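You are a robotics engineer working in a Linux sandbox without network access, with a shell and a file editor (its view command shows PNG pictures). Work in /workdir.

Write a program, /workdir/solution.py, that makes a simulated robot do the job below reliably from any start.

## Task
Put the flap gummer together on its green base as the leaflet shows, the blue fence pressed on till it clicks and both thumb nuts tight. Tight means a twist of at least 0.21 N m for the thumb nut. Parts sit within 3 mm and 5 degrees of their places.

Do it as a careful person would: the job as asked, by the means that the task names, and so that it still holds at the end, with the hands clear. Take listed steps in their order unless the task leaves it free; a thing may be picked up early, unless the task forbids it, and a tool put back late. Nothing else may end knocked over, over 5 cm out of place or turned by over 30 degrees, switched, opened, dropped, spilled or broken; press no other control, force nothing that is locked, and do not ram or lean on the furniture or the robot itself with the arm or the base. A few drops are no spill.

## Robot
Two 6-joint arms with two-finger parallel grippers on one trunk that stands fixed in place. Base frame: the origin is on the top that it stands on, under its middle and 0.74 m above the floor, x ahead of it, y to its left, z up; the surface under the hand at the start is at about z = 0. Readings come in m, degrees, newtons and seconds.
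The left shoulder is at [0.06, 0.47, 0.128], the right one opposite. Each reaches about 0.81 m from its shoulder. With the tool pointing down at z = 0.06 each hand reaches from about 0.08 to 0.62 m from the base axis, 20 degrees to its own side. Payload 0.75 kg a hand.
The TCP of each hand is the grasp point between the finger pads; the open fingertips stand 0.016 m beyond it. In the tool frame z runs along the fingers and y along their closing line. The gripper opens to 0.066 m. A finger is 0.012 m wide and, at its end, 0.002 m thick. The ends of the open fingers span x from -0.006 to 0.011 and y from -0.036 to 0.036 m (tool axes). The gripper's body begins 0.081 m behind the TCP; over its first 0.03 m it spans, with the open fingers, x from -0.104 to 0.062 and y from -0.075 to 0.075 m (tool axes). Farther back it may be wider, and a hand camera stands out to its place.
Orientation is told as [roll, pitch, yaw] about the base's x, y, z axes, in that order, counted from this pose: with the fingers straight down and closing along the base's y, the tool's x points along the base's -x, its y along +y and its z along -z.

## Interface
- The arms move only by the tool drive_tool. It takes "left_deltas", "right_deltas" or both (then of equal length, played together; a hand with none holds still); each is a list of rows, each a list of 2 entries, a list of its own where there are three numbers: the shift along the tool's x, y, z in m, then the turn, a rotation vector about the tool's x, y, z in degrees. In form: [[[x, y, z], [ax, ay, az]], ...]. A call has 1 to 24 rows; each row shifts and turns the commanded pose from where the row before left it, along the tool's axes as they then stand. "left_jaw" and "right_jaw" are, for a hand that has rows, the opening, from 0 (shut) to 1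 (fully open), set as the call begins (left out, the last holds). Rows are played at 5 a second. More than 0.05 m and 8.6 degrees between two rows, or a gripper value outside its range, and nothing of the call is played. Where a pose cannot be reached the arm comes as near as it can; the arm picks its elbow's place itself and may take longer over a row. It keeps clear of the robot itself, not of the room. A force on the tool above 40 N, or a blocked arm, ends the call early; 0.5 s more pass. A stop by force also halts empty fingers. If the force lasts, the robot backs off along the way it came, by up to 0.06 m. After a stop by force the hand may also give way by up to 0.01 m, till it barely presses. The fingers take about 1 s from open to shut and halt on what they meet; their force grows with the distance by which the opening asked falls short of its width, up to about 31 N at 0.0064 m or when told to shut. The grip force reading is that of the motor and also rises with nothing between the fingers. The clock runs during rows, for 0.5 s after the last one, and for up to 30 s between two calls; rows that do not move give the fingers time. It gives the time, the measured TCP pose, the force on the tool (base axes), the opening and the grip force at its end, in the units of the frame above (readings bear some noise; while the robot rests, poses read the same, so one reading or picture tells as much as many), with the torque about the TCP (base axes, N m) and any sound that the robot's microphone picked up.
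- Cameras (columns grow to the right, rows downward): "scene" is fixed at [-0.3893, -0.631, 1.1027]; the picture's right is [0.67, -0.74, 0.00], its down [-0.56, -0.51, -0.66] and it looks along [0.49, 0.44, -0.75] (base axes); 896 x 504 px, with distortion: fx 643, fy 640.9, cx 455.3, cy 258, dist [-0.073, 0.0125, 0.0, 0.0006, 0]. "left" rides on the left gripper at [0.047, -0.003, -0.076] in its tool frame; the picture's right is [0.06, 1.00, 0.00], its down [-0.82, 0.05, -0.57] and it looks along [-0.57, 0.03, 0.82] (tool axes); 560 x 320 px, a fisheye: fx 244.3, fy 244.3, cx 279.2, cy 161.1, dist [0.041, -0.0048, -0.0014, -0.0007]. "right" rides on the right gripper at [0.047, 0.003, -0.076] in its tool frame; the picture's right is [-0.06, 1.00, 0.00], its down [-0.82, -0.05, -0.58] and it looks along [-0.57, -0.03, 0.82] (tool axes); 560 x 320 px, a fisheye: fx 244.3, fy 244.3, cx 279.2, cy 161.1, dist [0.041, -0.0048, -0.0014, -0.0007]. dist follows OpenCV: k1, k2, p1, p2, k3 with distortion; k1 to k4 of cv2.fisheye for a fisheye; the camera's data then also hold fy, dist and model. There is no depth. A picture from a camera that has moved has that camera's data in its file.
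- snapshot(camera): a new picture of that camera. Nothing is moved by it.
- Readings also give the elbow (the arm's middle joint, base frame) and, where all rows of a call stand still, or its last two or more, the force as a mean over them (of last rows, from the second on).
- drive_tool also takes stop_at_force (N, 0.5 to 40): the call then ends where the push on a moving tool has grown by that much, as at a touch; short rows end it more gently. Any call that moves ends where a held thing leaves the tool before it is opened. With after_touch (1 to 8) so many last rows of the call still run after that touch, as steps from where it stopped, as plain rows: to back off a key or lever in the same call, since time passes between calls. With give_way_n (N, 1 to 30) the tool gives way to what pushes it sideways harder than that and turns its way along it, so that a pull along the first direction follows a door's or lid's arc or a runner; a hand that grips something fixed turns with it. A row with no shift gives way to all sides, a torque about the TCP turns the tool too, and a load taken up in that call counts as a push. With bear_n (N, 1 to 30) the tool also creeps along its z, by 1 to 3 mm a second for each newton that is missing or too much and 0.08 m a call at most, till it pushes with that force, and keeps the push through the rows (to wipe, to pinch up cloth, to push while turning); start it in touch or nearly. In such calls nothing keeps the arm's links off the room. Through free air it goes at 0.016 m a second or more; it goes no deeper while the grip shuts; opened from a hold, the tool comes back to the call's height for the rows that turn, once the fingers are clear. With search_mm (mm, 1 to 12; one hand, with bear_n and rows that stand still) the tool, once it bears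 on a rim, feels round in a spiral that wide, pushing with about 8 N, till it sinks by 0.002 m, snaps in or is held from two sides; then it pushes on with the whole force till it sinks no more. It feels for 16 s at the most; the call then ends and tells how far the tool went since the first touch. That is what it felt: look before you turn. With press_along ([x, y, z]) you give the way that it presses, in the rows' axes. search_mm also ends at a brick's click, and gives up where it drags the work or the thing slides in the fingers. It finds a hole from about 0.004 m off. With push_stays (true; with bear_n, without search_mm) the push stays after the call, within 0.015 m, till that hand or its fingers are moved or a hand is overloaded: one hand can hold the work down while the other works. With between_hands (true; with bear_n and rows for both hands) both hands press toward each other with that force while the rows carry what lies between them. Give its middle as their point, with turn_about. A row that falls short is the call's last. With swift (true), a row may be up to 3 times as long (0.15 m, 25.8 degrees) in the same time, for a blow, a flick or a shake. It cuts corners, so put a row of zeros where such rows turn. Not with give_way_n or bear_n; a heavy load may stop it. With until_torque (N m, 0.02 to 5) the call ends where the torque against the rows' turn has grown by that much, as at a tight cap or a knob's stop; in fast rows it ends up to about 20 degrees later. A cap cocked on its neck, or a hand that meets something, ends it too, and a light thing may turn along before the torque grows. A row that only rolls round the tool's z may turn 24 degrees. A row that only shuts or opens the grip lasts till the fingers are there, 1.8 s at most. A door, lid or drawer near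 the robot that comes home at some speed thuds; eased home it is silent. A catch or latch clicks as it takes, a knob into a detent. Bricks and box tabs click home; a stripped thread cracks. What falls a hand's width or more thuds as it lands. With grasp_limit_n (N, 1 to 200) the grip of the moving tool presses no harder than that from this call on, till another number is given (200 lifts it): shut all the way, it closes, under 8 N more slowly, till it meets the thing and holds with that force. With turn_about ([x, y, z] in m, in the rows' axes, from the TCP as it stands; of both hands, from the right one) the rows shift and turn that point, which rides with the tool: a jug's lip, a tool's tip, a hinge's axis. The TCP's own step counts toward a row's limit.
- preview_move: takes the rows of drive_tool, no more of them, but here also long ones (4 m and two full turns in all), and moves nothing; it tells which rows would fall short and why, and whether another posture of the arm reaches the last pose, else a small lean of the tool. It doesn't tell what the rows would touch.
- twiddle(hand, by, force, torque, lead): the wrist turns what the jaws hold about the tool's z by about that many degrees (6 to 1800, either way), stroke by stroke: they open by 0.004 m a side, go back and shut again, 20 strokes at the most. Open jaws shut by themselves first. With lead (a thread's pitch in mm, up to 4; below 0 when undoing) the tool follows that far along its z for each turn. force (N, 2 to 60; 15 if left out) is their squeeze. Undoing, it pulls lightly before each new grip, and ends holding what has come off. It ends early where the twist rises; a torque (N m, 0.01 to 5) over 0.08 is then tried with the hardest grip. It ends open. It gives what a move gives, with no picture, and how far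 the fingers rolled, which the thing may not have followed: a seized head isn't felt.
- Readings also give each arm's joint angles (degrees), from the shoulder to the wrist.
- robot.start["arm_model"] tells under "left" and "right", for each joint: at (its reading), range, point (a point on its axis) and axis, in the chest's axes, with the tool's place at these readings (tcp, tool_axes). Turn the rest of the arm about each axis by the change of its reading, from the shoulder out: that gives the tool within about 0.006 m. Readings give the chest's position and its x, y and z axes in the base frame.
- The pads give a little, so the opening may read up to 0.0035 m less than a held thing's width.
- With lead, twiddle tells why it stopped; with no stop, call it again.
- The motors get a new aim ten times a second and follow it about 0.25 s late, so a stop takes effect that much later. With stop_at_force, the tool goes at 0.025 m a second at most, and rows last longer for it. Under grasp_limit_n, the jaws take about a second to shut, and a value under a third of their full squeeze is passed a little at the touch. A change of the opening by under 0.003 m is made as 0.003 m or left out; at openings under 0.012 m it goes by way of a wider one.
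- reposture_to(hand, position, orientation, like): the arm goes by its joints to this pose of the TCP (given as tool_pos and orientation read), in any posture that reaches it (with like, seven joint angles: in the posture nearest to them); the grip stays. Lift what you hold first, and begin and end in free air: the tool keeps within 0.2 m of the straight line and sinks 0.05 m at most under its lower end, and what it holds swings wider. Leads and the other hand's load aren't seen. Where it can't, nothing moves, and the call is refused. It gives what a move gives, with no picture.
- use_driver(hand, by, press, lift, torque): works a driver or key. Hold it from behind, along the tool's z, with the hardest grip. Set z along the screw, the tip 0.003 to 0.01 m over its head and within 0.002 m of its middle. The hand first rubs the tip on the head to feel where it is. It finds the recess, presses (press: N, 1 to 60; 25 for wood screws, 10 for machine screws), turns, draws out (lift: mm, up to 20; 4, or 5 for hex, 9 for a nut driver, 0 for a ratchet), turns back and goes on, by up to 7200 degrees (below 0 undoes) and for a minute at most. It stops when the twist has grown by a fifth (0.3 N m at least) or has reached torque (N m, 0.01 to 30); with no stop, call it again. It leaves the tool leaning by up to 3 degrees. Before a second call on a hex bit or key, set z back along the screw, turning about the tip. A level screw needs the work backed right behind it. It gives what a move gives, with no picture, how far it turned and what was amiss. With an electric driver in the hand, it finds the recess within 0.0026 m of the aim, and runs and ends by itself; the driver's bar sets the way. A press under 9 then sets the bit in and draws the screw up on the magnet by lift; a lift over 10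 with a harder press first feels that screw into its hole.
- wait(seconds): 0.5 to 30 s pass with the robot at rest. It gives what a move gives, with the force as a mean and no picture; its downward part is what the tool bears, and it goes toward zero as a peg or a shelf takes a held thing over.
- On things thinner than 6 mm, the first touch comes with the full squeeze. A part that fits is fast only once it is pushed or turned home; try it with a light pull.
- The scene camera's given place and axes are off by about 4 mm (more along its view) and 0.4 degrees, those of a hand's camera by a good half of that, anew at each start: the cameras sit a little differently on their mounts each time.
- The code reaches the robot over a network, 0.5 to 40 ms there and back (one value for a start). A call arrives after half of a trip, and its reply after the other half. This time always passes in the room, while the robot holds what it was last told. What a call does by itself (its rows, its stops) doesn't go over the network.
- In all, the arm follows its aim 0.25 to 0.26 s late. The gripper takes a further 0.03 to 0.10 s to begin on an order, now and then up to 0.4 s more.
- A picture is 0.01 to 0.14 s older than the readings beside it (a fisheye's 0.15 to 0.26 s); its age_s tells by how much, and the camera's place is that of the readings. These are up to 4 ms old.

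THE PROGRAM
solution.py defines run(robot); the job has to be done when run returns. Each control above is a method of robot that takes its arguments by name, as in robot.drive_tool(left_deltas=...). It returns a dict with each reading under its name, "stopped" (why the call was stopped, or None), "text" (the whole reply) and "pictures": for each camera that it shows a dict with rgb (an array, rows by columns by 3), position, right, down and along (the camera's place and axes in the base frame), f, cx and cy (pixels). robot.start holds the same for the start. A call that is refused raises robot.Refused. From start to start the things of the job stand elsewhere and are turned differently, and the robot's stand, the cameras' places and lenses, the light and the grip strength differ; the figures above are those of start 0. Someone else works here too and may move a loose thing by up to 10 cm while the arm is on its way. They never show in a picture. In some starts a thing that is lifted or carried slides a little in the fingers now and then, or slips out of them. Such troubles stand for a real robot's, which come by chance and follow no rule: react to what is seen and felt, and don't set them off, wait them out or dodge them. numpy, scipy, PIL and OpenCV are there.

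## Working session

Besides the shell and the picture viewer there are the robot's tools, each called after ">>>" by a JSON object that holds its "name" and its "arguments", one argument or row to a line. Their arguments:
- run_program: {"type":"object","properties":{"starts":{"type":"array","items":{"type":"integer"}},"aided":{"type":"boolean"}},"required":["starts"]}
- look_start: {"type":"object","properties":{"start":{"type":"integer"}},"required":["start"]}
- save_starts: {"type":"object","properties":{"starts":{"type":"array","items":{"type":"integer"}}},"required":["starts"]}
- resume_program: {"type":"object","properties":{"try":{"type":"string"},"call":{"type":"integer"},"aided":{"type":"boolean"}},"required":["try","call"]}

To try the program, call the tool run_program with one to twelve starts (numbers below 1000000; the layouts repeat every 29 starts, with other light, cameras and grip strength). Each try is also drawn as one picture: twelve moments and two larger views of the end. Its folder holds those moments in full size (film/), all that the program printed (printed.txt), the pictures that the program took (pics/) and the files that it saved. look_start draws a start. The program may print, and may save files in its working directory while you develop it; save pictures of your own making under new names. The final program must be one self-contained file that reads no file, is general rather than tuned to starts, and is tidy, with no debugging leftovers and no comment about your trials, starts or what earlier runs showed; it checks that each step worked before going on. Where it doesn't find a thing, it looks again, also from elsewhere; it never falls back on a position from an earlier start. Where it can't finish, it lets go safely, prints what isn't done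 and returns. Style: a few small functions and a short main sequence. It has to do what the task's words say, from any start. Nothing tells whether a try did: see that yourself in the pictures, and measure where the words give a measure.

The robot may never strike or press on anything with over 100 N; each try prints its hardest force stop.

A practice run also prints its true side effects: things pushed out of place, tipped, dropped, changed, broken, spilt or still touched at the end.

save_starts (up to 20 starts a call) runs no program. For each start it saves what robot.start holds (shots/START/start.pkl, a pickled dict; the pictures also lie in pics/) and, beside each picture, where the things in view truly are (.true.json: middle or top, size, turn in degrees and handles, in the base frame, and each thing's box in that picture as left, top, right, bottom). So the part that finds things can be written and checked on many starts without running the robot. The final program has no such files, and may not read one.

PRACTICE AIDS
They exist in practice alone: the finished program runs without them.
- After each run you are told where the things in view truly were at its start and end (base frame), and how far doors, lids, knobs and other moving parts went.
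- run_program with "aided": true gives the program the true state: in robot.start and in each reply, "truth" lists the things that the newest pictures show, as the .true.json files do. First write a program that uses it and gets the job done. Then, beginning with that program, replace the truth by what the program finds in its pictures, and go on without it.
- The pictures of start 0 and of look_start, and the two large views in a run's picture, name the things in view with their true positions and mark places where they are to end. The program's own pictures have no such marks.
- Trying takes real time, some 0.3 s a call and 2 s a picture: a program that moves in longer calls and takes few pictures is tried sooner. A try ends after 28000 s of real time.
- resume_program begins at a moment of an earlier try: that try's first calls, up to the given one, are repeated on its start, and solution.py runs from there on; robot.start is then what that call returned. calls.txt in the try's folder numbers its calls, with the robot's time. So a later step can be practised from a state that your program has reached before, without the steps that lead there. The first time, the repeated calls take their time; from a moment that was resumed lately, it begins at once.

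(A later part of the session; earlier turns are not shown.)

```bash
cd /workdir && cat src/c_vision.py src/e_room.py
```

```text
# ---------------------------------------------------------------- pictures

class View:
    """A picture, scaled so that the table reads (1, 1, 1), with its camera and what hides parts of it."""

    def __init__(self, picture, camera, hiding=()):
        self.pose, self.hiding = camera, list(hiding)
        self.focal = np.array([picture['f'], picture['fy']])
        self.centre = np.array([picture['cx'], picture['cy']])
        self.dist, self.fisheye = np.array(picture['dist'], float), picture['model'] == 'fisheye'
        self.rgb, self.range = picture['rgb'], 0.6 if self.fisheye else 3.0
        self.size = np.array(self.rgb.shape[1::-1])
        self.image = self.rgb.astype(np.float32) / self.table_colour()

    def lens(self, square):
        k = self.dist if self.fisheye else np.r_[self.dist[[0, 1, 4]], 0]
        return 1 + square * (k[0] + square * (k[1] + square * (k[2] + square * k[3])))

    def project(self, points):
        """Pixels of points in the room."""
        X = (points - self.pose[:3, 3]) @ self.pose[:3, :3]
        r = np.hypot(X[..., 0], X[..., 1]) + 1e-9
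        off_axis = np.minimum(np.arctan2(r, X[..., 2]), 1.5 if self.fisheye else 1.0)
        a = off_axis if self.fisheye else np.tan(off_axis)
        return X[..., :2] * (a * self.lens(a * a) / r)[..., None] * self.focal + self.centre

    def rays(self, pixels):
        m = (pixels - self.centre) / self.focal
        a = r = norm(m, axis=-1) + 1e-9
        for _ in range(4):
            a = r / self.lens(np.minimum(a * a, 2.2))
        a = a if self.fisheye else np.arctan(a)
        return np.concatenate([m * (np.sin(a) / r)[..., None], np.cos(a)[..., None]], -1) @ self.pose[:3, :3].T

    def ground(self, pixels, z=0.0):
        """Where the rays of these pixels meet the level z."""
        rays, eye = self.rays(pixels), self.pose[:3, 3]
        return eye + rays * ((z - eye[2]) / np.minimum(rays[..., 2], -0.02))[..., None]

    def inside(self, pixels, margin=3):
        within = ((pixels >= margin) & (pixels < self.size - 1 - margin)).all(-1)
        return within & (norm(pixels - self.centre, axis=-1) < 276 - margin) if self.fisheye else within

    def grid(self, gap):
        return np.stack(np.meshgrid(*(np.arange(0, n, gap) for n in self.size)), -1)

    def table_colour(self):
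        """The commonest tint among the light pixels; those count most that look at the middle of the table."""
        rgb = self.rgb[::4, ::4].reshape(-1, 3).astype(np.float32) + 1
        x, y, _ = self.ground(self.grid(4)).reshape(-1, 3).T
        light = rgb[:, 1] > 0.62 * np.percentile(rgb[:, 1], 92)
        rgb, weight = rgb[light], 1 / (1 + ((x[light] - 0.25) / 0.25) ** 4 + (y[light] / 0.5) ** 4)
        tints = np.log(rgb / rgb[:, 1:2])
        near = norm(tints - tints[::len(tints) // 100 + 1, None], axis=-1) < 0.04
        return np.median(rgb[near[(near @ weight).argmax()]], axis=0)

    @cached_property
    def clear(self):
        """Which pixels show the room, and not the fingers or the lens's rim."""
        pixels = self.grid(4).astype(float) + 1.5
        hidden = self.trace(self.rays(pixels).reshape(-1, 3), self.hiding)[1].reshape(pixels.shape[:2]) >= 0
        hidden = cv2.dilate((hidden | ~self.inside(pixels, 0)).astype(np.uint8), np.ones((3, 3)))
        return cv2.resize(1 - hidden, tuple(self.size), interpolation=cv2.INTER_NEAREST).astype(np.float32)

    @lru_cache(maxsize=6)
    def slope(self, blur):
        """Colour gradients along the columns and rows, scaled to the height of a step."""
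        soft = cv2.GaussianBlur(self.image, (0, 0), blur) * np.float32(np.hypot(blur, 1.3) * 2.5 / 8)
        return np.stack([cv2.Sobel(soft, -1, 1, 0), cv2.Sobel(soft, -1, 0, 1)], 2)

    def trace(self, rays, bodies):
        """For each ray: the distance to the nearest body, that body's number, its colour and its normal."""
        depth, which = np.full(len(rays), np.inf), np.full(len(rays), -1)
        colour, normal = np.tile(SHADED_TABLE, (len(rays), 1)), np.tile(UP, (len(rays), 1))
        for index, (shape, T) in enumerate(bodies):
            d, face = shape.cast(apply(inv(T), self.pose[:3, 3]), rays @ T[:3, :3], T[2, 3] > 0.02)
            hit = d < depth
            depth[hit], which[hit] = d[hit], index
            colour[hit] = np.array([COLOURS[name][:4] for name in shape.colours])[shape.owner[face[hit]]]
            normal[hit] = shape.normals[face[hit]] @ T[:3, :3].T if shape.faceted else UP
        colour[:, :3] *= 0.68 + 0.32 * normal[:, 2:]
        return depth, which, colour, normal


class Edges:
    """Points along the visible edges of some bodies, with the step in colour to expect across each."""

    def __init__(self, view, bodies, around=(), gap=2.5, most=900):
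        eye = view.pose[:3, 3]
        ends = np.vstack([apply(T, shape.ends[shape.outline(apply(inv(T), eye))]) for shape, T in bodies])
        tips = view.project(ends)
        length = np.minimum(norm(tips[:, 1] - tips[:, 0], axis=1), 500)
        total = np.r_[0, np.cumsum(length)]
        marks = np.arange(gap / 2, total[-1], max(gap, total[-1] / most / 3))
        i = np.searchsorted(total, marks) - 1
        along = ends[i, 1] - ends[i, 0]
        points = ends[i, 0] + along * ((marks - total[i]) / length[i])[:, None]
        keep = view.inside(view.project(points))
        points, along = points[keep], along[keep]
        pixels = view.project(points)
        across = unit(view.project(points + 1e-3 * along) - pixels)[:, ::-1] * [1, -1]
        rays = view.rays(pixels + np.array([0, -1, 1])[:, None, None] * across).reshape(-1, 3)
        depth, which, colour, normal = (a.reshape(3, len(points), *a.shape[1:])
                                        for a in view.trace(rays, [*bodies, *around]))
        distance = norm(points - eye, axis=1)
        ours = (which >= 0) & (which < len(bodies))
        keep = (depth[0] > distance - 1.2 * MM) & ours[1:].any(0) & (ours | (depth > distance - 4 * MM)).all(0)
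        change = colour[2, :, :3] - colour[1, :, :3]
        keep &= (norm(change, axis=1) > 0.12) | ((normal[1] * normal[2]).sum(1) < 0.7)
        for margin in (-3, 3):
            keep[keep] = view.trace(view.rays(pixels[keep] + margin * across[keep]), view.hiding)[1] < 0
        self.points, self.pixels, self.across = points[keep], pixels[keep], across[keep]
        change = change[keep]
        self.expected = unit(change - 0.7 * change.mean(1, keepdims=True))
        self.height = (change * self.expected).sum(1)
        self.sure = np.minimum(self.height / 0.18, 1) * colour[1:, keep, 3].min(0)
        shaded = self.points[:, 2] < min(ends[..., 2].min() + 2.5 * MM, 9 * MM)
        self.weight = np.where(shaded, 0.25, 1.0) * (self.sure + 0.2)

    def response(self, steps):
        """How well measured colour steps (edge by sample by 3) fit the expected ones."""
        signed = (steps * self.expected[:, None]).sum(-1)
        return self.sure[:, None] * signed + (1 - self.sure[:, None]) * norm(steps, axis=-1)

    def motion(self, view, frame):
        """Pixel shifts of the points for each of the six small motions of a frame."""
        local = apply(inv(frame), self.points)
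        moved = [view.project(apply(frame @ step(d), local)) for d in np.eye(6) * 1e-5]
        return (np.stack(moved, -1) - self.pixels[..., None]) / 1e-5

    def match(self, view, reach):
        """Distance across each edge to the step that fits best, and that step's height."""
        offsets = np.arange(-reach - 0.5, reach + 0.51, 0.5)
        where = (self.pixels[:, None] + offsets[:, None] * self.across[:, None]).astype(np.float32)
        slopes = view.slope(0.8)
        steps = sum(cv2.remap(slopes[:, :, k], where, None, cv2.INTER_CUBIC) * self.across[:, k, None, None]
                    for k in (0, 1))
        g = np.maximum(self.response(steps), 0)
        before, here, after = g[:, :-2], g[:, 1:-1], g[:, 2:]
        peaks = ((here >= before) & (here > after)) * here
        best = (np.sqrt(peaks) * np.exp(-0.8 * (offsets[1:-1] / reach) ** 2)).argmax(1)
        fine = 0.25 * (before - after) / np.minimum(before - 2 * here + after, -1e-6)
        rows = np.arange(len(best))
        return offsets[1:-1][best] + np.clip(fine[rows, best], -0.3, 0.3), peaks[rows, best]


def spread(shift, turn):
    """The covariance of a pose that may be off by so many mm and degrees, about or along each axis."""
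    return np.diag(np.r_[np.ones(3) * shift * MM, np.ones(3) * turn * DEG] ** 2)


def seen_from(T, doubt):
    """The covariance of a frame's pose, turned into that of a frame that rides on it at T."""
    slopes = vector(inv(T) @ np.array([step(d) for d in np.eye(6) * 1e-4]) @ T).T / 1e-4
    return slopes @ doubt @ slopes.T


class Fit:
    """A fitted pose with its information matrix; how many edge points agree, what share of all, and of those across its x."""

    def __init__(self, T, information=np.zeros((6, 6)), agree=np.zeros(1), weights=1.0, crosswise=1.0):
        self.pose, self.information, self.count = T, information, agree.sum()
        self.share, self.ends = (np.sum(agree * w) / np.sum(w) for w in (weights, weights * (crosswise + 1e-3)))


def search_edges(view, edges, frame, doubt):
    """The small motion of a frame that lays the edges best on the picture, by sampling ever more narrowly."""
    random = np.random.default_rng(0)
    pick = np.sort(random.permutation(len(edges.points))[:260])
    motion, sure = edges.motion(view, frame)[pick], edges.sure[pick, None]
    height, across = edges.height[pick, None], edges.across[pick]
    mean, root = np.zeros(6), np.linalg.cholesky(doubt)
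    for count in (1500, 700, 400, 300, 300):
        blur = np.clip(np.median(norm(motion @ root, axis=(1, 2))) / 4, 1, 4).round()
        tries = np.vstack([mean, mean + random.normal(size=(count, 6)) @ root.T])
        at = edges.pixels[pick, :, None] + motion @ tries.T
        u, v = (np.clip(at[:, k] + 0.5, 0, view.size[k] - 1).astype(int) for k in (0, 1))
        steps = np.einsum('ptkc,pk->ptc', view.slope(blur)[v, u], across.astype(np.float32))
        signed = np.einsum('ptc,pc->pt', steps, edges.expected[pick])
        response = sure * signed + (1 - sure) * norm(steps, axis=-1)
        weight = np.sqrt(height + 0.1) * edges.weight[pick, None]
        score = (weight * np.tanh(1.5 * response / (height + 0.15))).sum(0) / weight.sum()
        score -= 0.004 * (tries @ inv(doubt) * tries).sum(1)
        best = tries[np.argsort(-score)[:count // 40]]
        mean = best[:3].mean(0)
        root = np.linalg.cholesky(0.9 * np.cov(best.T) + 0.1 * root @ root.T)
    return best[0]


def fit_pose(view, bodies, doubt, around=(), coarse=True):
    """Move bodies together till their edges lie on the picture. doubt: the covariance of the first one's pose."""
    first = frame = bodies[0][1]
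    for reach in ((None, 3.5, 2.5, 2.0) if coarse else (3.5, 2.5, 2.0)):
        edges = Edges(view, [(shape, frame @ inv(first) @ T) for shape, T in bodies], around)
        if len(edges.points) < 12:
            return Fit(first)
        if reach is None:
            frame = frame @ step(search_edges(view, edges, frame, doubt))
            continue
        offset, height = edges.match(view, reach)
        motion = edges.motion(view, frame)
        slope = np.einsum('pk,pkm->pm', edges.across, motion)
        weight, change = np.clip((height - 0.02) / 0.14, 0, 1) * edges.weight, np.zeros(6)
        prior, gone = inv(doubt), vector(inv(first) @ frame)
        for _ in range(8):
            robust = weight / (1 + ((offset - slope @ change) / (0.22 * reach)) ** 2)
            information = slope.T @ (slope * robust[:, None])
            change = np.linalg.solve(information + prior, slope.T @ (robust * offset) - prior @ gone)
        frame = frame @ step(change)
        agree = (abs(offset - slope @ change) < 1.0) & (height > 0.025 + 0.2 * edges.height * edges.sure)
        result = Fit(frame, information, agree, edges.weight, (slope[:, 0] / norm(motion[..., 0], axis=1)) ** 4)
    return result


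def likeness(image, name):
    """How well each pixel has a colour of the kit, from 0 to 1."""
    *colour, _, hue_range, light_range = COLOURS[name]
    total = image.sum(-1, keepdims=True) + 0.02
    hue = ((image / total - np.float32(colour) / sum(colour)) ** 2).sum(-1) / hue_range ** 2
    light = np.log(total[..., 0] / sum(colour)) ** 2 / light_range ** 2
    return 1 / (1 + (hue + light) ** 2)


def match_probes(probes, yaws, cell):
    """The best sum of probes (map, x, y, weight) about each cell of some maps, and the turn at which it comes."""
    pad = int(max(np.hypot(x, y) for _, x, y, _ in probes) / cell) + 2
    padded = {id(layer): np.pad(layer.astype(np.float32), pad) for layer, *_ in probes}
    h, w = probes[0][0].shape
    best, turn = np.zeros((2, h, w), np.float32)
    for yaw in yaws:
        score = np.zeros_like(best)
        for layer, x, y, weight in probes:
            j, i = (apply(flat(yaw=yaw), np.array([x, y, 0]))[:2] / cell).round().astype(int) + pad
            cv2.scaleAdd(padded[id(layer)][i:i + h, j:j + w], weight, score, score)
        turn[score > best], best = yaw, np.maximum(best, score)
    return best, turn


def spot(view, kind, middle, reach, most=4, covers=()):
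    """Likely poses, with scores, of a kind that lies within reach of a point, on its level: by its colour, outline and holes."""
    length, width, top = kind.face
    cell = max(2.5 * MM, width / 12 * (kind.holes is None))
    steps = np.arange(-reach - length / 2, reach + length / 2, cell)
    cells = np.stack(np.meshgrid(middle[0] + steps, middle[1] + steps, middle[2] + top), -1)[:, :, 0].astype(np.float32)
    pixels = view.project(cells).astype(np.float32)
    clear = view.clear.copy()
    for shape, T in covers:
        cv2.fillConvexPoly(clear, cv2.convexHull(view.project(apply(T, shape.ends[:72, 0])).astype(np.int32)), 0)
    seen = cv2.remap(clear, pixels, None, cv2.INTER_NEAREST) * (norm(cells - view.pose[:3, 3], axis=-1) < view.range)
    x, y, w, h = cv2.boundingRect(seen.astype(np.uint8))
    if min(w, h) < 8:
        return []
    cells, pixels, seen = (a[y:y + h, x:x + w] for a in (cells, pixels, seen))
    image = cv2.remap(view.image, pixels, None, cv2.INTER_LINEAR)
    like = (likeness(image, kind.colour) - 0.5) * seen
    face, rim = cv2.blur(like, (int(0.4 * width / cell) * 2 + 1,) * 2), cv2.blur(like, (3, 3))
    along, gap = np.linspace(-1, 1, int(length / width) + 1), 2.2 * cell
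    probes = [(face, a * (length - width) / 2, 0, 1 / len(along)) for a in along]
    probes += [(rim, a * length * 0.4, s * (width / 2 + gap), -0.1) for a in (-1, 0, 1) for s in BOTH]
    probes += [(rim, s * (length / 2 + gap), t * width / 4, -0.1) for s in BOTH for t in BOTH]
    if kind.holes is not None:
        grey = image.mean(-1) + 0.03
        dots = 1 - grey / cv2.morphologyEx(grey, cv2.MORPH_CLOSE, cv2.getStructuringElement(cv2.MORPH_ELLIPSE, (7, 7)))
        dots = np.minimum(cv2.GaussianBlur(dots * seen, (0, 0), 1.0), 0.4)
        probes += [(dots, s * kind.holes * MM, 0, 0.6) for s in BOTH]
    yaws = np.linspace(-0.1, 0.1, 5) if kind is BASE else np.arange(0, np.pi, 3.5 * cell / length)
    best, turn = match_probes(probes, yaws, cell)
    peaks = (best >= cv2.dilate(best, np.ones((9, 9)))) & (best > 0.3) & (norm(cells[..., :2] - middle[:2], axis=-1) < reach)
    found = sorted(zip(best[peaks], turn[peaks], cells[peaks]), key=lambda peak: -peak[0])[:most]
    return [(score, flat(*at[:2], middle[2] + kind.rise, yaw)) for score, yaw, at in found]


def showing(view, pixels, shape, T, around, name):
    """The picture at those of some pixels where a shape would show the colour of this name."""
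    pixels = pixels[view.inside(pixels)]
    _, which, colour, _ = view.trace(view.rays(pixels), [(shape, T), *around, *view.hiding])
    shown = (which == 0) & (norm(unit(colour[:, :3]) - unit(np.array(COLOURS[name][:3])), axis=1) < 1e-3)
    u, v = pixels[shown].round().astype(int).T
    return view.image[v, u]


def colour_match(view, kind, T, around):
    """How well the picture has a part's colour where the part would show."""
    corners = view.project(apply(T, kind.shape.ends[:, 0]))
    pixels = np.stack(np.meshgrid(*np.linspace(corners.min(0), corners.max(0), 40).T), -1).reshape(-1, 2)
    like = likeness(showing(view, pixels, kind.shape, T, around, kind.colour), kind.colour)
    return like.sum() / max(len(like), 12)


def marked(view, kind, T, around):
    """How surely the black knob or the steel pins at one end of a part show where they should: from -1 to 1."""
    core = kind.mark.ends[:, 0]
    red, green, blue = showing(view, view.project(apply(T, core)), kind.shape, T, around, kind.mark.colours[0]).T
    there, needed = green < np.minimum(0.48, 1.2 * red), 0.55
    if kind is FEED:
        beside = np.vstack([core * [1, 1, 0] + [0, s * 8 * MM, kind.face[2]] for s in BOTH])
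        board = showing(view, view.project(apply(T, beside)), kind.shape, T, around, kind.colour)
        there, needed = blue > max(0.73, 1.13 * np.median(np.r_[0.6, board[:, 2] / (board[:, 0] + 1e-3)])) * red, 0.22
    return np.clip(5 * (there - needed).sum(), -len(there), len(there)) / (len(there) + 0.3 * len(core))


def fit_part(view, kind, T, around=(), slide=4, depth=3, tilt=1):
    """Fit a part that lies near the pose T, and tell how well it has its colours."""
    doubt = spread([slide, slide, 1], [min(tilt, 2), tilt, 3.5])
    ray = unit(apply(inv(T), view.pose[:3, 3]))
    doubt[:3, :3] += np.outer(ray, ray) * (depth * MM / ray[2]) ** 2
    fit = fit_pose(view, [(kind.shape, T)], doubt, around)
    fit.colour = colour_match(view, kind, fit.pose, around)
    return fit


def fit_either_way(view, kind, T, around, *doubts):
    """Fit a part, and turn it round if its ends differ and show the other way round."""
    fit = fit_part(view, kind, T, around, *doubts)
    other = fit.pose @ flat(yaw=np.pi)
    if kind.symmetry > 1 or fit.share < 0.45:
        return fit
    if not kind.mark:
        other = fit_part(view, kind, other, around, *doubts)
        return other if other.share > fit.share + 0.04 else fit
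    turned = marked(view, kind, other, around) > marked(view, kind, fit.pose, around) + 0.3
    return fit_part(view, kind, other, around, *doubts) if turned else fit


# ---------------------------------------------------------------- the room

STAND = Shape(box(0, 100, -212, 212, 0, 305, 'white'))


def upright(height, T, pad):
    return Thing(Shape(slab(1, 1, 0, height, 'black')), T, pad)


def level_at(height):
    return Thing(Shape(slab(4000, 4000, -1000, 0, 'table')), flat(z=height))


class Room:
    """A chart of where the table is bare, and the walls, leaflets and parts of the robot that stand on it."""

    CELL = 5 * MM

    def __init__(self, arms):
        self.cells = np.stack(np.meshgrid(np.arange(-0.15, 0.95, self.CELL), np.arange(-0.9, 1.0, self.CELL), 0), -1)[:, :, 0]
        self.sum, self.weight = np.zeros((2, *self.cells.shape[:2]))
        self.known = self.sum > 0
        self.robot = [upright(20, flat(), 0.054), upright(70, flat(), 0.042), upright(500, flat(z=0.095) @ tilted(lean=-19), 0.03)]
        self.robot += [upright(26, flat(*arm.shoulder[:2]), 0.12) for arm in arms]
        self.span = abs(arms[0].shoulder[1]) + 0.105

    def chart(self, view):
        pixels = view.project(self.cells).astype(np.float32)
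        distance = norm(self.cells - view.pose[:3, 3], axis=-1)
        weight = cv2.remap(view.clear, pixels, None, cv2.INTER_NEAREST) * (distance < view.range + 0.1) / distance ** 8
        self.sum += weight * cv2.remap(likeness(cv2.GaussianBlur(view.image, (0, 0), 1), 'table'), pixels, None, cv2.INTER_LINEAR)
        self.weight += weight
        self.bare = cv2.morphologyEx((self.sum > 0.62 * self.weight).astype(np.uint8), cv2.MORPH_OPEN, np.ones((2, 2))) > 0
        self.erase([])
        x, y, _ = self.cells[self.free > 0.02].T
        self.corner = np.array([max(x.max(), 0.6), max(y.max(), self.span - 0.02)]) + 0.02
        walls = Shape(box(0, 1000, -3000, 1000, -1000, 2000, 'table'), box(-3000, 1000, 0, 1000, -1000, 2000, 'table'))
        self.leaflets = self.find_leaflets()
        self.things = [*self.robot, Thing(walls, flat(*self.corner)), *self.leaflets]

    def erase(self, things):
        """Take things that are known by themselves off the chart, with their shadows."""
        self.known |= clearance(self.cells[:, :, None] + 0.01 * UP, 0, things) < 0.02
        self.free = cv2.distanceTransform((self.bare | self.known).astype(np.uint8), cv2.DIST_L2, 5) * self.CELL

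    def find_leaflets(self):
        """Leaflets lean back toward the wall from a long straight edge with bare table before it and at its ends."""
        layer = cv2.GaussianBlur(np.where(self.weight > 0, self.bare - 0.5, 0), (0, 0), 1.5)
        probes = [(layer, x, y, weight / 27) for y in np.linspace(-0.19, 0.19, 9)
                  for x, weight in ((-0.01, 1), (0.01, -1), (0.06, -0.5), (0.12, -0.5))]
        probes += [(layer, 0.015, s * y, weight / 9) for s in BOTH for y, weight in ((0.222, 1), (0.198, -1))]
        best, turn = match_probes(probes, np.arange(-10, 10.1) * DEG, self.CELL)
        best *= abs(self.corner[0] - 0.22 - self.cells[..., 0]) < 0.11
        peaks = (best >= cv2.dilate(best, np.ones((81, 41)))) & (best > 0.4)
        return [Thing(STAND, flat(*at, yaw) @ tilted(lean=26)) for at, yaw in zip(self.cells[peaks], turn[peaks])]

    def room_at(self, points):
        """How far these points are from anything but bare table."""
        j, i, _ = np.moveaxis(((points - self.cells[0, 0]) / self.CELL).round().astype(int), -1, 0)
        return self.free[np.clip(i, 0, self.free.shape[0] - 1), np.clip(j, 0, self.free.shape[1] - 1)]
```

```bash
cd /workdir && cat src/f_bench.py src/g_plan.py
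```

```text
# ---------------------------------------------------------------- the bench

class Part(Thing):
    """A part of the kit. Unless it was found at the start it is a stray one, which may have fallen over."""

    def __init__(self, kind, T):
        super().__init__(kind.shape, T)
        self.kind, self.seat, self.stray = kind, None, True

    @property
    def middle(self):
        return self.pose[:3, 3]


class Bench:
    """The arms, and all that is known of what lies around them."""

    def __init__(self, robot):
        self.robot, self.random = robot, np.random.default_rng(0)
        self.arms = [Arm(robot, side) for side in ('left', 'right')]
        self.room, self.base, self.parts, self.headroom, self.busy = Room(self.arms), None, [], 0.16, None
        self.lost = {}
        picture = robot.start['pictures']['scene']
        self.scene = View(picture, camera_pose(picture))
        self.room.chart(self.scene)

    def loose(self, kind=None):
        return [part for part in self.parts if not part.seat and kind in (None, part.kind.upright)]

    def filled(self, seat):
        return any(part.seat is seat for part in self.parts)

    def forget(self, part):
        self.parts.remove(part)
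        self.lost[part.kind.upright] = part.middle * [1, 1, 0]

    def built(self, base=None, but=None):
        """The base and what sits on it, as shapes and poses; not the pan once it lies in the roller's shade."""
        base, seats = self.base if base is None else base, [seat for seat in LEAFLET if self.filled(seat) and seat is not but]
        shaded = any(seat.kind is GUMMER for seat in seats)
        return [(BASE.shape, base), *((seat.kind.shape, base @ seat.pose) for seat in seats[shaded:])]

    def boards(self):
        """The tops of the boards that are in place."""
        return [self.base @ raised(seat.pose, seat.kind.face[2]) for seat in LEAFLET if seat.kind in (FEED, DELIVERY) and self.filled(seat)]

    def lying(self, but=None):
        held = [arm.part for arm in self.arms]
        return [part for part in self.loose() if part is not but and part not in held]

    def bodies(self, near, but=None):
        """Shapes and poses that may hide what lies at a point."""
        bodies = self.built() + [(part.shape, part.pose) for part in self.lying(but)]
        return [(shape, T) for shape, T in bodies if norm(T[:2, 3] - near[:2]) < 0.13 + norm(shape.high[:2])]

    def obstacles(self, but=None, floor=-4 * MM):
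        built = [] if self.base is None else [Thing(*body) for body in self.built()]
        return [level_at(floor), *self.room.things, *built, *self.lying(but)]

    def route(self, arm, goal, width):
        """Postures that lead to a goal by a short way that keeps well clear of everything."""
        things, load = self.obstacles(floor=self.headroom), apply(arm.held, arm.part.shape.dots) if arm.part else np.zeros((0, 3))
        ways = arm.forward(arm.q + self.random.uniform(-0.6, 1.6, (150, 1)).clip(0, 1) * (goal - arm.q))
        ways[:, :2, 3] += (arm.shoulder[:2] - ways[:, :2, 3]) * self.random.uniform(-0.1, 0.3, (150, 1))
        ways[:, 2, 3] += self.random.uniform(0.02, 0.18, 150)
        nodes = arm.inverse(ways)
        nodes = nodes[arm.allows(nodes)]
        nodes = np.vstack([arm.q, goal, nodes[arm.clearance(nodes, width, things, load) > 0.025][:30]])
        length = norm((nodes[:, None] - nodes) * LEVERS, axis=-1) + 1e-3
        cost, gaps = length + 0.05, {}
        while True:
            before, path = dijkstra(cost, indices=1, return_predecessors=True)[1], [0]
            while path[-1] != 1:
                path.append(before[path[-1]])
            legs = list(zip(path, path[1:]))
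            if all(leg in gaps for leg in legs):
                break
            for i, j in set(legs) - set(gaps):
                gap = arm.clearance(np.linspace(nodes[i], nodes[j], int(length[i, j] / 0.015) + 3), width, things, load)
                gaps[i, j] = gaps[j, i] = gap
                cost[i, j] = cost[j, i] = cost[i, j] + length[i, j] * 20 * np.mean((np.maximum(0.03 - gap, 0) / 0.02) ** 3)
        gap = np.concatenate([gaps[leg] for leg in legs])
        if gap.min() < min(0, gap[0] - 5 * MM):
            raise Trouble(f'no clear way for the {arm.side} arm')
        return nodes[path[1:]]

    def travel(self, arm, goal, jaw=None):
        """Take an arm to a posture, with the other one out of the way."""
        self.park(self.arms[arm is self.arms[0]])
        self.swing(arm, goal, jaw)

    def swing(self, arm, goal, jaw=None):
        arm.reset()
        arm.steer(self.route(arm, goal, max(arm.width, jaw or 0)), jaw=jaw, hold=1)
        arm.haven = goal

    def park(self, arm):
        if abs(arm.tool[1, 3]) < 0.37 or arm.tool[2, 3] < 0.2:
            goal = arm.inverse(flat(0.33, 0.87 * arm.shoulder[1], 0.25) @ DOWN)
            self.swing(arm, np.r_[goal[:5], np.clip(arm.q[5], -1, 1)])

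    def outlooks(self, arm):
        """Postures high over the table with the hand pointing down."""
        swivels = np.sign(arm.shoulder[1]) * np.arange(-73, 18, 15) * DEG
        tools = [flat(*arm.shoulder[:2], 0.23, swivel) @ flat(reach, yaw=roll * DEG) @ DOWN
                 for swivel in swivels for reach in (0.26, 0.34, 0.42) for roll in range(-160, 161, 40)]
        q = arm.inverse(np.array(tools))
        q = q[arm.allows(q)]
        return q[arm.clearance(q, 0.066, self.obstacles()) > 0.03]

    def look_over(self, points, wanted, arms=None):
        """Look from a new posture that shows much of some points. Gives the arm, its view and how well each shows."""
        choices = []
        for arm in arms or self.arms:
            q = self.outlooks(arm)
            local = (points - arm.forward(q)[:, None, :3, 3]) @ arm.forward(q)[:, :3, :3]
            pixels = arm.window.project(local).astype(np.float32)
            shown = cv2.remap(arm.openness, pixels, None, cv2.INTER_NEAREST)
            shown *= np.minimum(0.37 / norm(local - arm.mount[:3, 3], axis=-1), 1) ** 5
            gain = shown @ wanted / (1 + 0.5 * norm((q - arm.q) * LEVERS, axis=1))
            for earlier in arm.postures:
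                gain *= 1 - 0.8 * np.exp(-(norm((q - earlier) * LEVERS, axis=1) / 0.15) ** 2)
            best = gain.argmax()
            choices.append((gain[best] * (1.0 if arm is self.busy else 0.7), arm, q[best], shown[best]))
        _, arm, q, shown = max(choices, key=lambda choice: choice[0])
        self.busy, arm.postures = arm, [*arm.postures[-15:], q]
        self.travel(arm, q, jaw=0.066)
        return arm, arm.look(), shown

    def patch(self, middle, reach):
        """Points on the table within reach of a point and of an arm."""
        cells = self.room.cells[::7, ::7].reshape(-1, 3)
        reached = np.any([norm(cells[:, :2] - arm.shoulder[:2], axis=1) < 0.66 for arm in self.arms], axis=0)
        cells = cells[reached & (norm(cells[:, :2] - middle[:2], axis=1) < reach) & (cells[:, 0] > -0.05)]
        return cells[clearance(cells[:, None], 0, self.room.things) > 0]


# ---------------------------------------------------------------- finding things

def fit_base(bench, view, T, doubt, around=()):
    """Fit the base near the pose T, with those parts on it that have no play."""
    bodies, around = [(BASE.shape, T)], list(around)
    for part in bench.parts:
        if part.seat:
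            (around if part.kind in (PAN, GUMMER, RUBBER, NUT) else bodies).append((part.shape, T @ part.seat.pose))
    fit = fit_pose(view, bodies, doubt, around, coarse=False)
    for _ in range(2):
        if fit.share < 0.72:
            again = fit_pose(view, [(shape, fit.pose @ inv(T) @ at) for shape, at in bodies], doubt, around)
            fit = max(fit, again, key=lambda fit: fit.share)
    return fit


def find_base(bench):
    """Find the base, and from several views of it learn how far each arm's joints are from their readings."""
    guesses = spot(bench.scene, BASE, np.array([0.3, 0, 0]), 0.4)
    aim = guesses[0][1] if guesses else None
    for arm in bench.arms:
        for _ in range(12):
            points = bench.patch(np.array([0.3, 0.0]), 0.3) if aim is None else apply(aim, BASE.shape.dots[::10])
            _, view, _ = bench.look_over(points, np.ones(len(points)), [arm])
            for _, T in spot(view, BASE, points.mean(0) * [1, 1, 0], 0.3, 1):
                fit = fit_base(bench, view, T, spread(9, 2.5))
                fit = fit_pose(view, [(BASE.shape, fit.pose)], spread(4, 1), coarse=False)
                if fit.share > 0.6 and fit.count > 150:
                    arm.note(view, fit)
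                    aim = bench.base = calibrate(bench.arms, fit.pose)
            if len(arm.sightings) >= 4:
                break
        else:
            raise Trouble(f'the {arm.side} hand does not see the green base')


def level(kind, T):
    """The pose T without the tilt that a part at rest cannot have."""
    return flat(*T[:3, 3], heading(T)) @ pose(turn=(0, -np.arcsin(T[2, 0]) * kind.rolls, 0))


def recognise(bench, view, kind, T, but=None):
    """Fit a part that was spotted at T, no lower than the table; the fit's quality is 0 unless it is convincing."""
    around = bench.bodies(T[:3, 3], but)
    if kind.rolls:
        fit = fit_either_way(view, kind, T, around, 4, 14, 7)
        fit = fit_part(view, kind, level(kind, fit.pose), around, 2, 6, 4)
    else:
        fit = fit_either_way(view, kind, T, around, 4 + 4 * (kind is REST), 3, 0.7)
    eye, middle = view.pose[:3, 3], fit.pose[:3, 3]
    fit.pose = pose((eye - middle) * max(kind.rise - middle[2], 0) / (eye[2] - middle[2])) @ fit.pose
    convincing = fit.share > 0.62 and fit.colour > 0.25 and fit.ends > 0.15
    if convincing and kind.upright is FEED:
        pins = max(marked(view, FEED, flat(*fit.pose[:3, 3], heading(fit.pose) + turn), around) for turn in (0, np.pi))
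        convincing = pins > 0.2 if kind is FEED else pins < -0.25 and norm(eye - middle) < 0.39
    fit.quality = fit.share * fit.colour ** 0.5 * min(fit.count / 60, 1) ** 0.5 * convincing
    return fit


def claimed(bench, kind, T):
    """Whether a known part of the same colour lies at this place."""
    known = [Thing(part.shape, bench.base @ part.seat.pose) if part.seat else part
             for part in bench.parts if part.kind.colour == kind.colour]
    return clearance(T[None, None, :3, 3] + UP * (kind.face[2] / 2 - kind.rise), 0, known)[0] < 6 * MM


def missing(bench, kind):
    return kind.count - sum(part.kind.upright is kind for part in bench.parts)


def candidates(bench, views, kind, middle, reach):
    """Parts of a kind that seem to lie within reach of a point, each with how clearly it shows."""
    rollers, tried = [(part.shape, part.pose) for part in bench.lying() if part.kind.rolls], []
    spots = [(score, view, T) for view in views for score, T in spot(view, kind, middle, reach, covers=rollers)]
    for score, view, T in sorted(spots, key=lambda found: -found[0]):
        fresh = sum(norm(T[:2, 3] - at) < 0.02 for at in tried) < 3 and not claimed(bench, kind, T)
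        if fresh and len(tried) < 6 + 4 * missing(bench, kind.upright):
            tried.append(T[:2, 3])
            fit = recognise(bench, view, kind, T)
            if fit.quality * score > 0.2:
                yield fit.quality, score, Part(kind, level(kind, fit.pose))


def admit(bench, ranked):
    """Add the best of some parts to the known ones, as far as any are missing."""
    for _, part in sorted(ranked, key=lambda found: -found[0]):
        if missing(bench, part.kind.upright) and not claimed(bench, part.kind, part.pose):
            bench.parts.append(part)


def survey(bench):
    """Look over all the table around the base, chart it and find the parts."""
    views, middle = [], bench.base[:3, 3]
    points = bench.patch(middle, 0.58)
    unseen = np.ones(len(points))
    while unseen.mean() > 0.05 and len(views) < 24:
        _, view, shown = bench.look_over(points, unseen)
        unseen *= 1 - 0.9 * shown
        views.append(view)
        bench.room.chart(view)
        unseen *= clearance(points[:, None], 0, bench.room.things) > 0
    for kind in KINDS:
        admit(bench, [(quality * score, part) for quality, score, part in candidates(bench, views, kind, middle, 0.6)])
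    for part in bench.parts:
        part.stray = False
    bench.room.erase([Thing(BASE.shape, bench.base), *bench.parts])
    bench.headroom = 0.035


def search(bench, kind, near):
    """Look for a missing part in ever wider circles round a point: any way up, on the table, the base or its boards."""
    count = missing(bench, kind)
    shelves = [(apply(bench.base, UP * BASE.face[2]), 0.11), *((top[:3, 3], 0.07) for top in bench.boards())]
    for reach in (0.13, 0.3, 0.6):
        points = bench.patch(near, reach)
        unseen = np.ones(len(points))
        for _ in range(3 + int(40 * reach ** 2)):
            _, view, shown = bench.look_over(points, unseen)
            unseen *= 1 - 0.7 * shown
            admit(bench, [(quality * score ** 0.3, part) for area in [(near, reach + 0.05), *shelves] for lying in kind.attitudes
                          for quality, score, part in candidates(bench, [view], lying, *area)])
            if missing(bench, kind) < count:
                return


# ---------------------------------------------------------------- planning

LIFT = 0.06


def ease(arm, tools, rise, opening, things):
    """How easily the arm holds each of some poses and goes straight up from it: 0 at best, -inf if it cannot."""
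    heights = np.linspace(0, rise, int(rise / 0.035) + 2)
    q = arm.inverse(np.stack([raised(tools, height) for height in heights], -3))
    room = arm.room(q).min(-2) / DEG
    able = (room.min(-1) > 0) & (np.ptp(q[..., 5], axis=-1) < 1)
    q, opening = q[able], np.broadcast_to(opening, able.shape)[able]
    gap = np.full(len(q), 5 * MM)
    for first in range(0, len(q), 1000):
        batch = slice(first, first + 1000)
        gap[batch] = np.min([arm.clearance(postures, opening[batch], things, most=5 * MM) for postures in q[batch].swapaxes(0, 1)], 0)
    strain = (np.maximum([2.5, 0, 25, 0, 4, 18] - room[able], 0) / [1.2, 1, 12, 1, 3, 15]).sum(1)
    failed = sum(norm((q - posture) * LEVERS, axis=-1).min(1) < 0.05 for posture in arm.setbacks)
    score = np.full(able.shape, -np.inf)
    score[able] = np.where(gap > 0, -(3.5 - gap / MM * 0.7) ** 2 - strain ** 2 - 10 * failed, -np.inf)
    return score


def opening(width):
    return np.minimum(width + 18 * MM, 66 * MM)


def picking(arm, kind, poses, things, grips=slice(None), turns=slice(None)):
    """Ease of picking a part up from each pose, with each turn of its symmetry and each grip."""
    poses = poses + np.maximum(kind.rise - poses[:, 2:3, 3:], 0) * (flat(z=1) - np.eye(4))
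    tools = poses[:, None, None] @ kind.turns[turns, None] @ kind.grips[grips]
    return ease(arm, tools, LIFT, opening(kind.widths[grips]), things) + kind.turn_merit[turns, None]


def putting(arm, kind, poses, rise, things, grips=slice(None)):
    """Ease of putting a part down at each pose with each grip."""
    return ease(arm, poses[:, None] @ kind.grips[grips], rise, kind.widths[grips] + 8 * MM, things)


class Move:
    """Which arm carries a part, by which turn and grip, and to where: a seat, or else a pose on the table.

    With rake, the tool's pose behind the part, the part is not gripped but pushed there.
    """

    def __init__(self, score, arm=None, part=None, turn=0, grip=0, goal=None, seat=None, rake=None):
        self.score, self.arm, self.part, self.turn, self.grip = score, arm, part, turn, grip
        self.goal, self.seat, self.rake = goal, seat, rake


def best_of(moves):
    return max([Move(-np.inf), *moves], key=lambda move: move.score)


def scatter(bench, kind, points):
    """Poses of a part that stands at each point, turned at random, and its dots."""
    poses = np.array([flat(*at, bench.random.uniform(-np.pi, np.pi)) for at in points + UP * kind.rise])
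    return poses, kind.shape.dots @ poses[:, :3, :3].swapaxes(1, 2) + poses[:, None, :3, 3]


def free_spots(bench, kind, things, aside):
    """Poses at which a part can lie, and how good each is: on bare table or, for a moment, on a board of the gummer."""
    cells = bench.patch(bench.base[:3, 3], 0.5)
    cells = cells[bench.room.room_at(cells) > 0.02]
    odds = 0.15 + np.exp(-(cells[:, 1] / 0.12) ** 2)
    at = bench.random.choice(cells, 1500, p=odds / odds.sum()) + bench.random.uniform(-0.018, 0.018, (1500, 3)) * [1, 1, 0]
    poses, dots = scatter(bench, kind, at)
    gap = np.minimum(bench.room.room_at(dots).min(1), clearance(dots, 0, things[1:]) - 5 * MM)
    spots, scores = [poses[gap > 0.01]], [-((0.03 - gap[gap > 0.01].clip(max=0.03)) / 0.012) ** 2]
    for top in [] if aside else bench.boards():
        poses, dots = scatter(bench, kind, apply(top, bench.random.uniform(-1, 1, (150, 3)) * [0.03, 0.004, 0]))
        fits = (abs(apply(inv(top), dots)[..., 1]).max(1) < 0.022) & (clearance(dots + 5 * MM * UP, 0, things) > 4 * MM)
        spots, scores = [*spots, poses[fits]], [*scores, np.full(fits.sum(), -3)]
    return np.concatenate(spots), np.concatenate(scores)


def to_come(bench, kind):
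    """What will stand on the base by the time the last part of a kind is needed."""
    last = max(index for index, seat in enumerate(LEAFLET) if seat.kind is kind.upright)
    return [Thing(BASE.shape, bench.base), *(Thing(seat.kind.shape, bench.base @ seat.pose) for seat in LEAFLET[:last])]


def relay(bench, part, things, spots, onward, choices=12):
    """The best move of a part to one of some poses on the table, given how good each of them is."""
    kind, best, moves = part.kind, np.argsort(-onward)[:250], []
    for arm in bench.arms:
        picks = picking(arm, kind, part.pose[None], things)[0] + kind.merit
        grips = np.argsort(-picks.max(0))[:choices]
        totals = putting(arm, kind, spots[best], LIFT, things, grips) + picks.max(0)[grips] + onward[best, None]
        at, grip = np.unravel_index(totals.argmax(), totals.shape)
        moves.append(Move(totals.max(), arm, part, picks[:, grips[grip]].argmax(), grips[grip], spots[best[at]]))
    return best_of(moves)


def set_right(bench, part, things):
    """The best move that lets a tipped part fall right side up or nearer to that, or else takes it to another place."""
    spots, scores = free_spots(bench, part.kind.upright, things, True)
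    righted = spots @ bench.random.choice(part.kind.rightings, len(spots))
    return best_of([relay(bench, part, things, righted, scores - 2, 36), relay(bench, part, things, spots, scores - 22)])


def plan(bench, part, seat, things, direct=True):
    """The best next move of a part toward its seat: straight there, or by way of a free spot on the table."""
    kind, moves, last = part.kind, [], {}
    if kind is not seat.kind:
        return set_right(bench, part, things)
    seats = bench.base @ seat.pose @ (kind.turns if kind is NUT else kind.turns[:1])
    for arm in bench.arms:
        first = picking(arm, kind, part.pose[None], things, kind.seating)[0] + kind.merit[kind.seating]
        last[arm] = putting(arm, kind, seats, seat.hover, things, kind.seating) - 15 * (arm.side == seat.shun)
        totals = first[:, None] + last[arm]
        turn, at, grip = np.unravel_index(totals.argmax(), totals.shape)
        moves += direct * [Move(totals.max(), arm, part, turn, kind.seating[grip], seats[at], seat)]
        last[arm] = last[arm].max(0) + kind.merit[kind.seating]
    if best_of(moves).score > max(scores.max() for scores in last.values()) - 5:
        return best_of(moves)
    spots, onward = free_spots(bench, kind, things, not direct)
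    fixed = [thing for thing in things if not isinstance(thing, Part)] + ([] if direct else to_come(bench, kind))
    ahead = [np.full(len(spots), -60)]
    for arm, scores in last.items():
        grips = np.argsort(-scores)[:8 if kind is not NUT else 1]
        again = picking(arm, kind, spots, fixed, kind.seating[grips], slice(kind.symmetry))
        ahead.append((again.max(1) + scores[grips]).max(1))
    onward = onward + np.max(ahead, axis=0) - 3 - 2 * norm(spots[:, :2, 3] - bench.base[:2, 3], axis=1)
    return best_of([*moves, relay(bench, part, things, spots, onward)])


def handiness(bench, kind, T, things):
    """How easily a part at T can be picked up, by the best grip of either hand."""
    return max((picking(arm, kind, T[None], things) + kind.merit).max() for arm in bench.arms)


def raking(bench, part):
    """The moves that rake a part over the table with the fingertips, the ways that it neither tips nor rolls."""
    kind, things, width = part.kind, bench.obstacles(part), 0.7 * part.kind.face[1]
    size = np.ptp(kind.shape.boxes[0], axis=0)
    gaps, leans, yaws = np.array([(gap, lean, yaw) for gap in (11, 19, 30) for lean in LEANS for yaw in (0, 180)]).T
    for side in [side for side in range(4) if size[side % 2] > 1.4 * size[2]]:
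        frame = flat(*part.middle[:2], part.middle[2] - kind.rise, heading(part.pose) + side * np.pi / 2)
        tools = frame @ np.array([grip_pose(x, 2, 0, 0, lean, yaw) for x, lean, yaw in zip(-size[side % 2] / 2 / MM - gaps, leans, yaws)])
        for way in (0.06, 0.1):
            shift = pose(frame[:3, 0] * way)
            swept = apply(part.pose, kind.shape.dots) + np.linspace(0.2, 1, 5)[:, None, None] * shift[:3, 3]
            if clearance(swept, 0, things[1:]).min() > 0 and bench.room.room_at(swept).min() > 0:
                onward = handiness(bench, kind, shift @ part.pose, things) - 12 - 30 * way - gaps / 10 - (leans / 30) ** 2
                for arm in bench.arms:
                    scores = onward + ease(arm, tools, LIFT, width, [*things, part]) + ease(arm, shift @ tools, LIFT, width, things)
                    yield Move(scores.max(), arm, part, goal=shift @ part.pose, rake=tools[scores.argmax()])


def hemmed_in(bench, part):
    """Whether a part would be much harder to take once the parts before it are built up."""
    things = bench.obstacles(part)
    return handiness(bench, part.kind, part.pose, things + to_come(bench, part.kind)) < handiness(bench, part.kind, part.pose, things) - 6


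def lying_on(bench, thing):
    """The loose parts that lie on a thing, or reach well over it."""
    length, width, _ = (thing.shape.high - thing.shape.low) / MM
    middle = (thing.shape.high + thing.shape.low) / 2 * [1, 1, 0]
    above = Thing(Shape(slab(length, width, -100, 200, 'white')), thing.pose @ pose(middle))
    return [part for part in bench.lying(thing) if part.kind is not REST and part.middle[2] > thing.pose[2, 3] + 5 * MM
            and clearance(apply(part.pose, part.shape.dots * [1, 0.3, 1])[None], 0, [above])[0] < -2 * MM]


def set_aside(bench, part):
    """The best move that takes a part out of the way, or else what lies on it."""
    part = [*lying_on(bench, part), part][0]
    return plan(bench, part, next(seat for seat in LEAFLET if seat.kind is part.kind.upright), bench.obstacles(part), direct=False)


def next_move(bench, seat):
    """What to carry next so as to fill a seat: a part for it, or one that is in the way."""
    on_base = lying_on(bench, Thing(BASE.shape, bench.base))
    parts = [part for part in on_base if part.kind.upright is seat.kind] or bench.loose(seat.kind)
    if not parts:
        raise Trouble(f'no {seat.kind.name} is to be seen')
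    best = best_of(plan(bench, part, seat, bench.obstacles(part)) for part in parts)
    part = best.part or parts[0]
    near = [other for other in bench.loose() if other.kind is not REST and norm(other.middle - bench.base[:3, 3]) < 0.28]
    hemmed = [other for other in near if seat is LEAFLET[0] and hemmed_in(bench, other)]
    for other in on_base + hemmed + lying_on(bench, part):
        move = set_aside(bench, other)
        if move.part and (other is not part or part.kind is PAN):
            return move
    if best.score < -20:
        for other in sorted(bench.lying(part), key=lambda other: norm(other.middle - part.middle))[:3]:
            things = [thing for thing in bench.obstacles(part) if thing is not other]
            if other.kind is not REST and plan(bench, part, seat, things).score > best.score + 10:
                move = set_aside(bench, other)
                if move.part:
                    return move
    return best if best.score > -25 else best_of([best, *raking(bench, part)])
```

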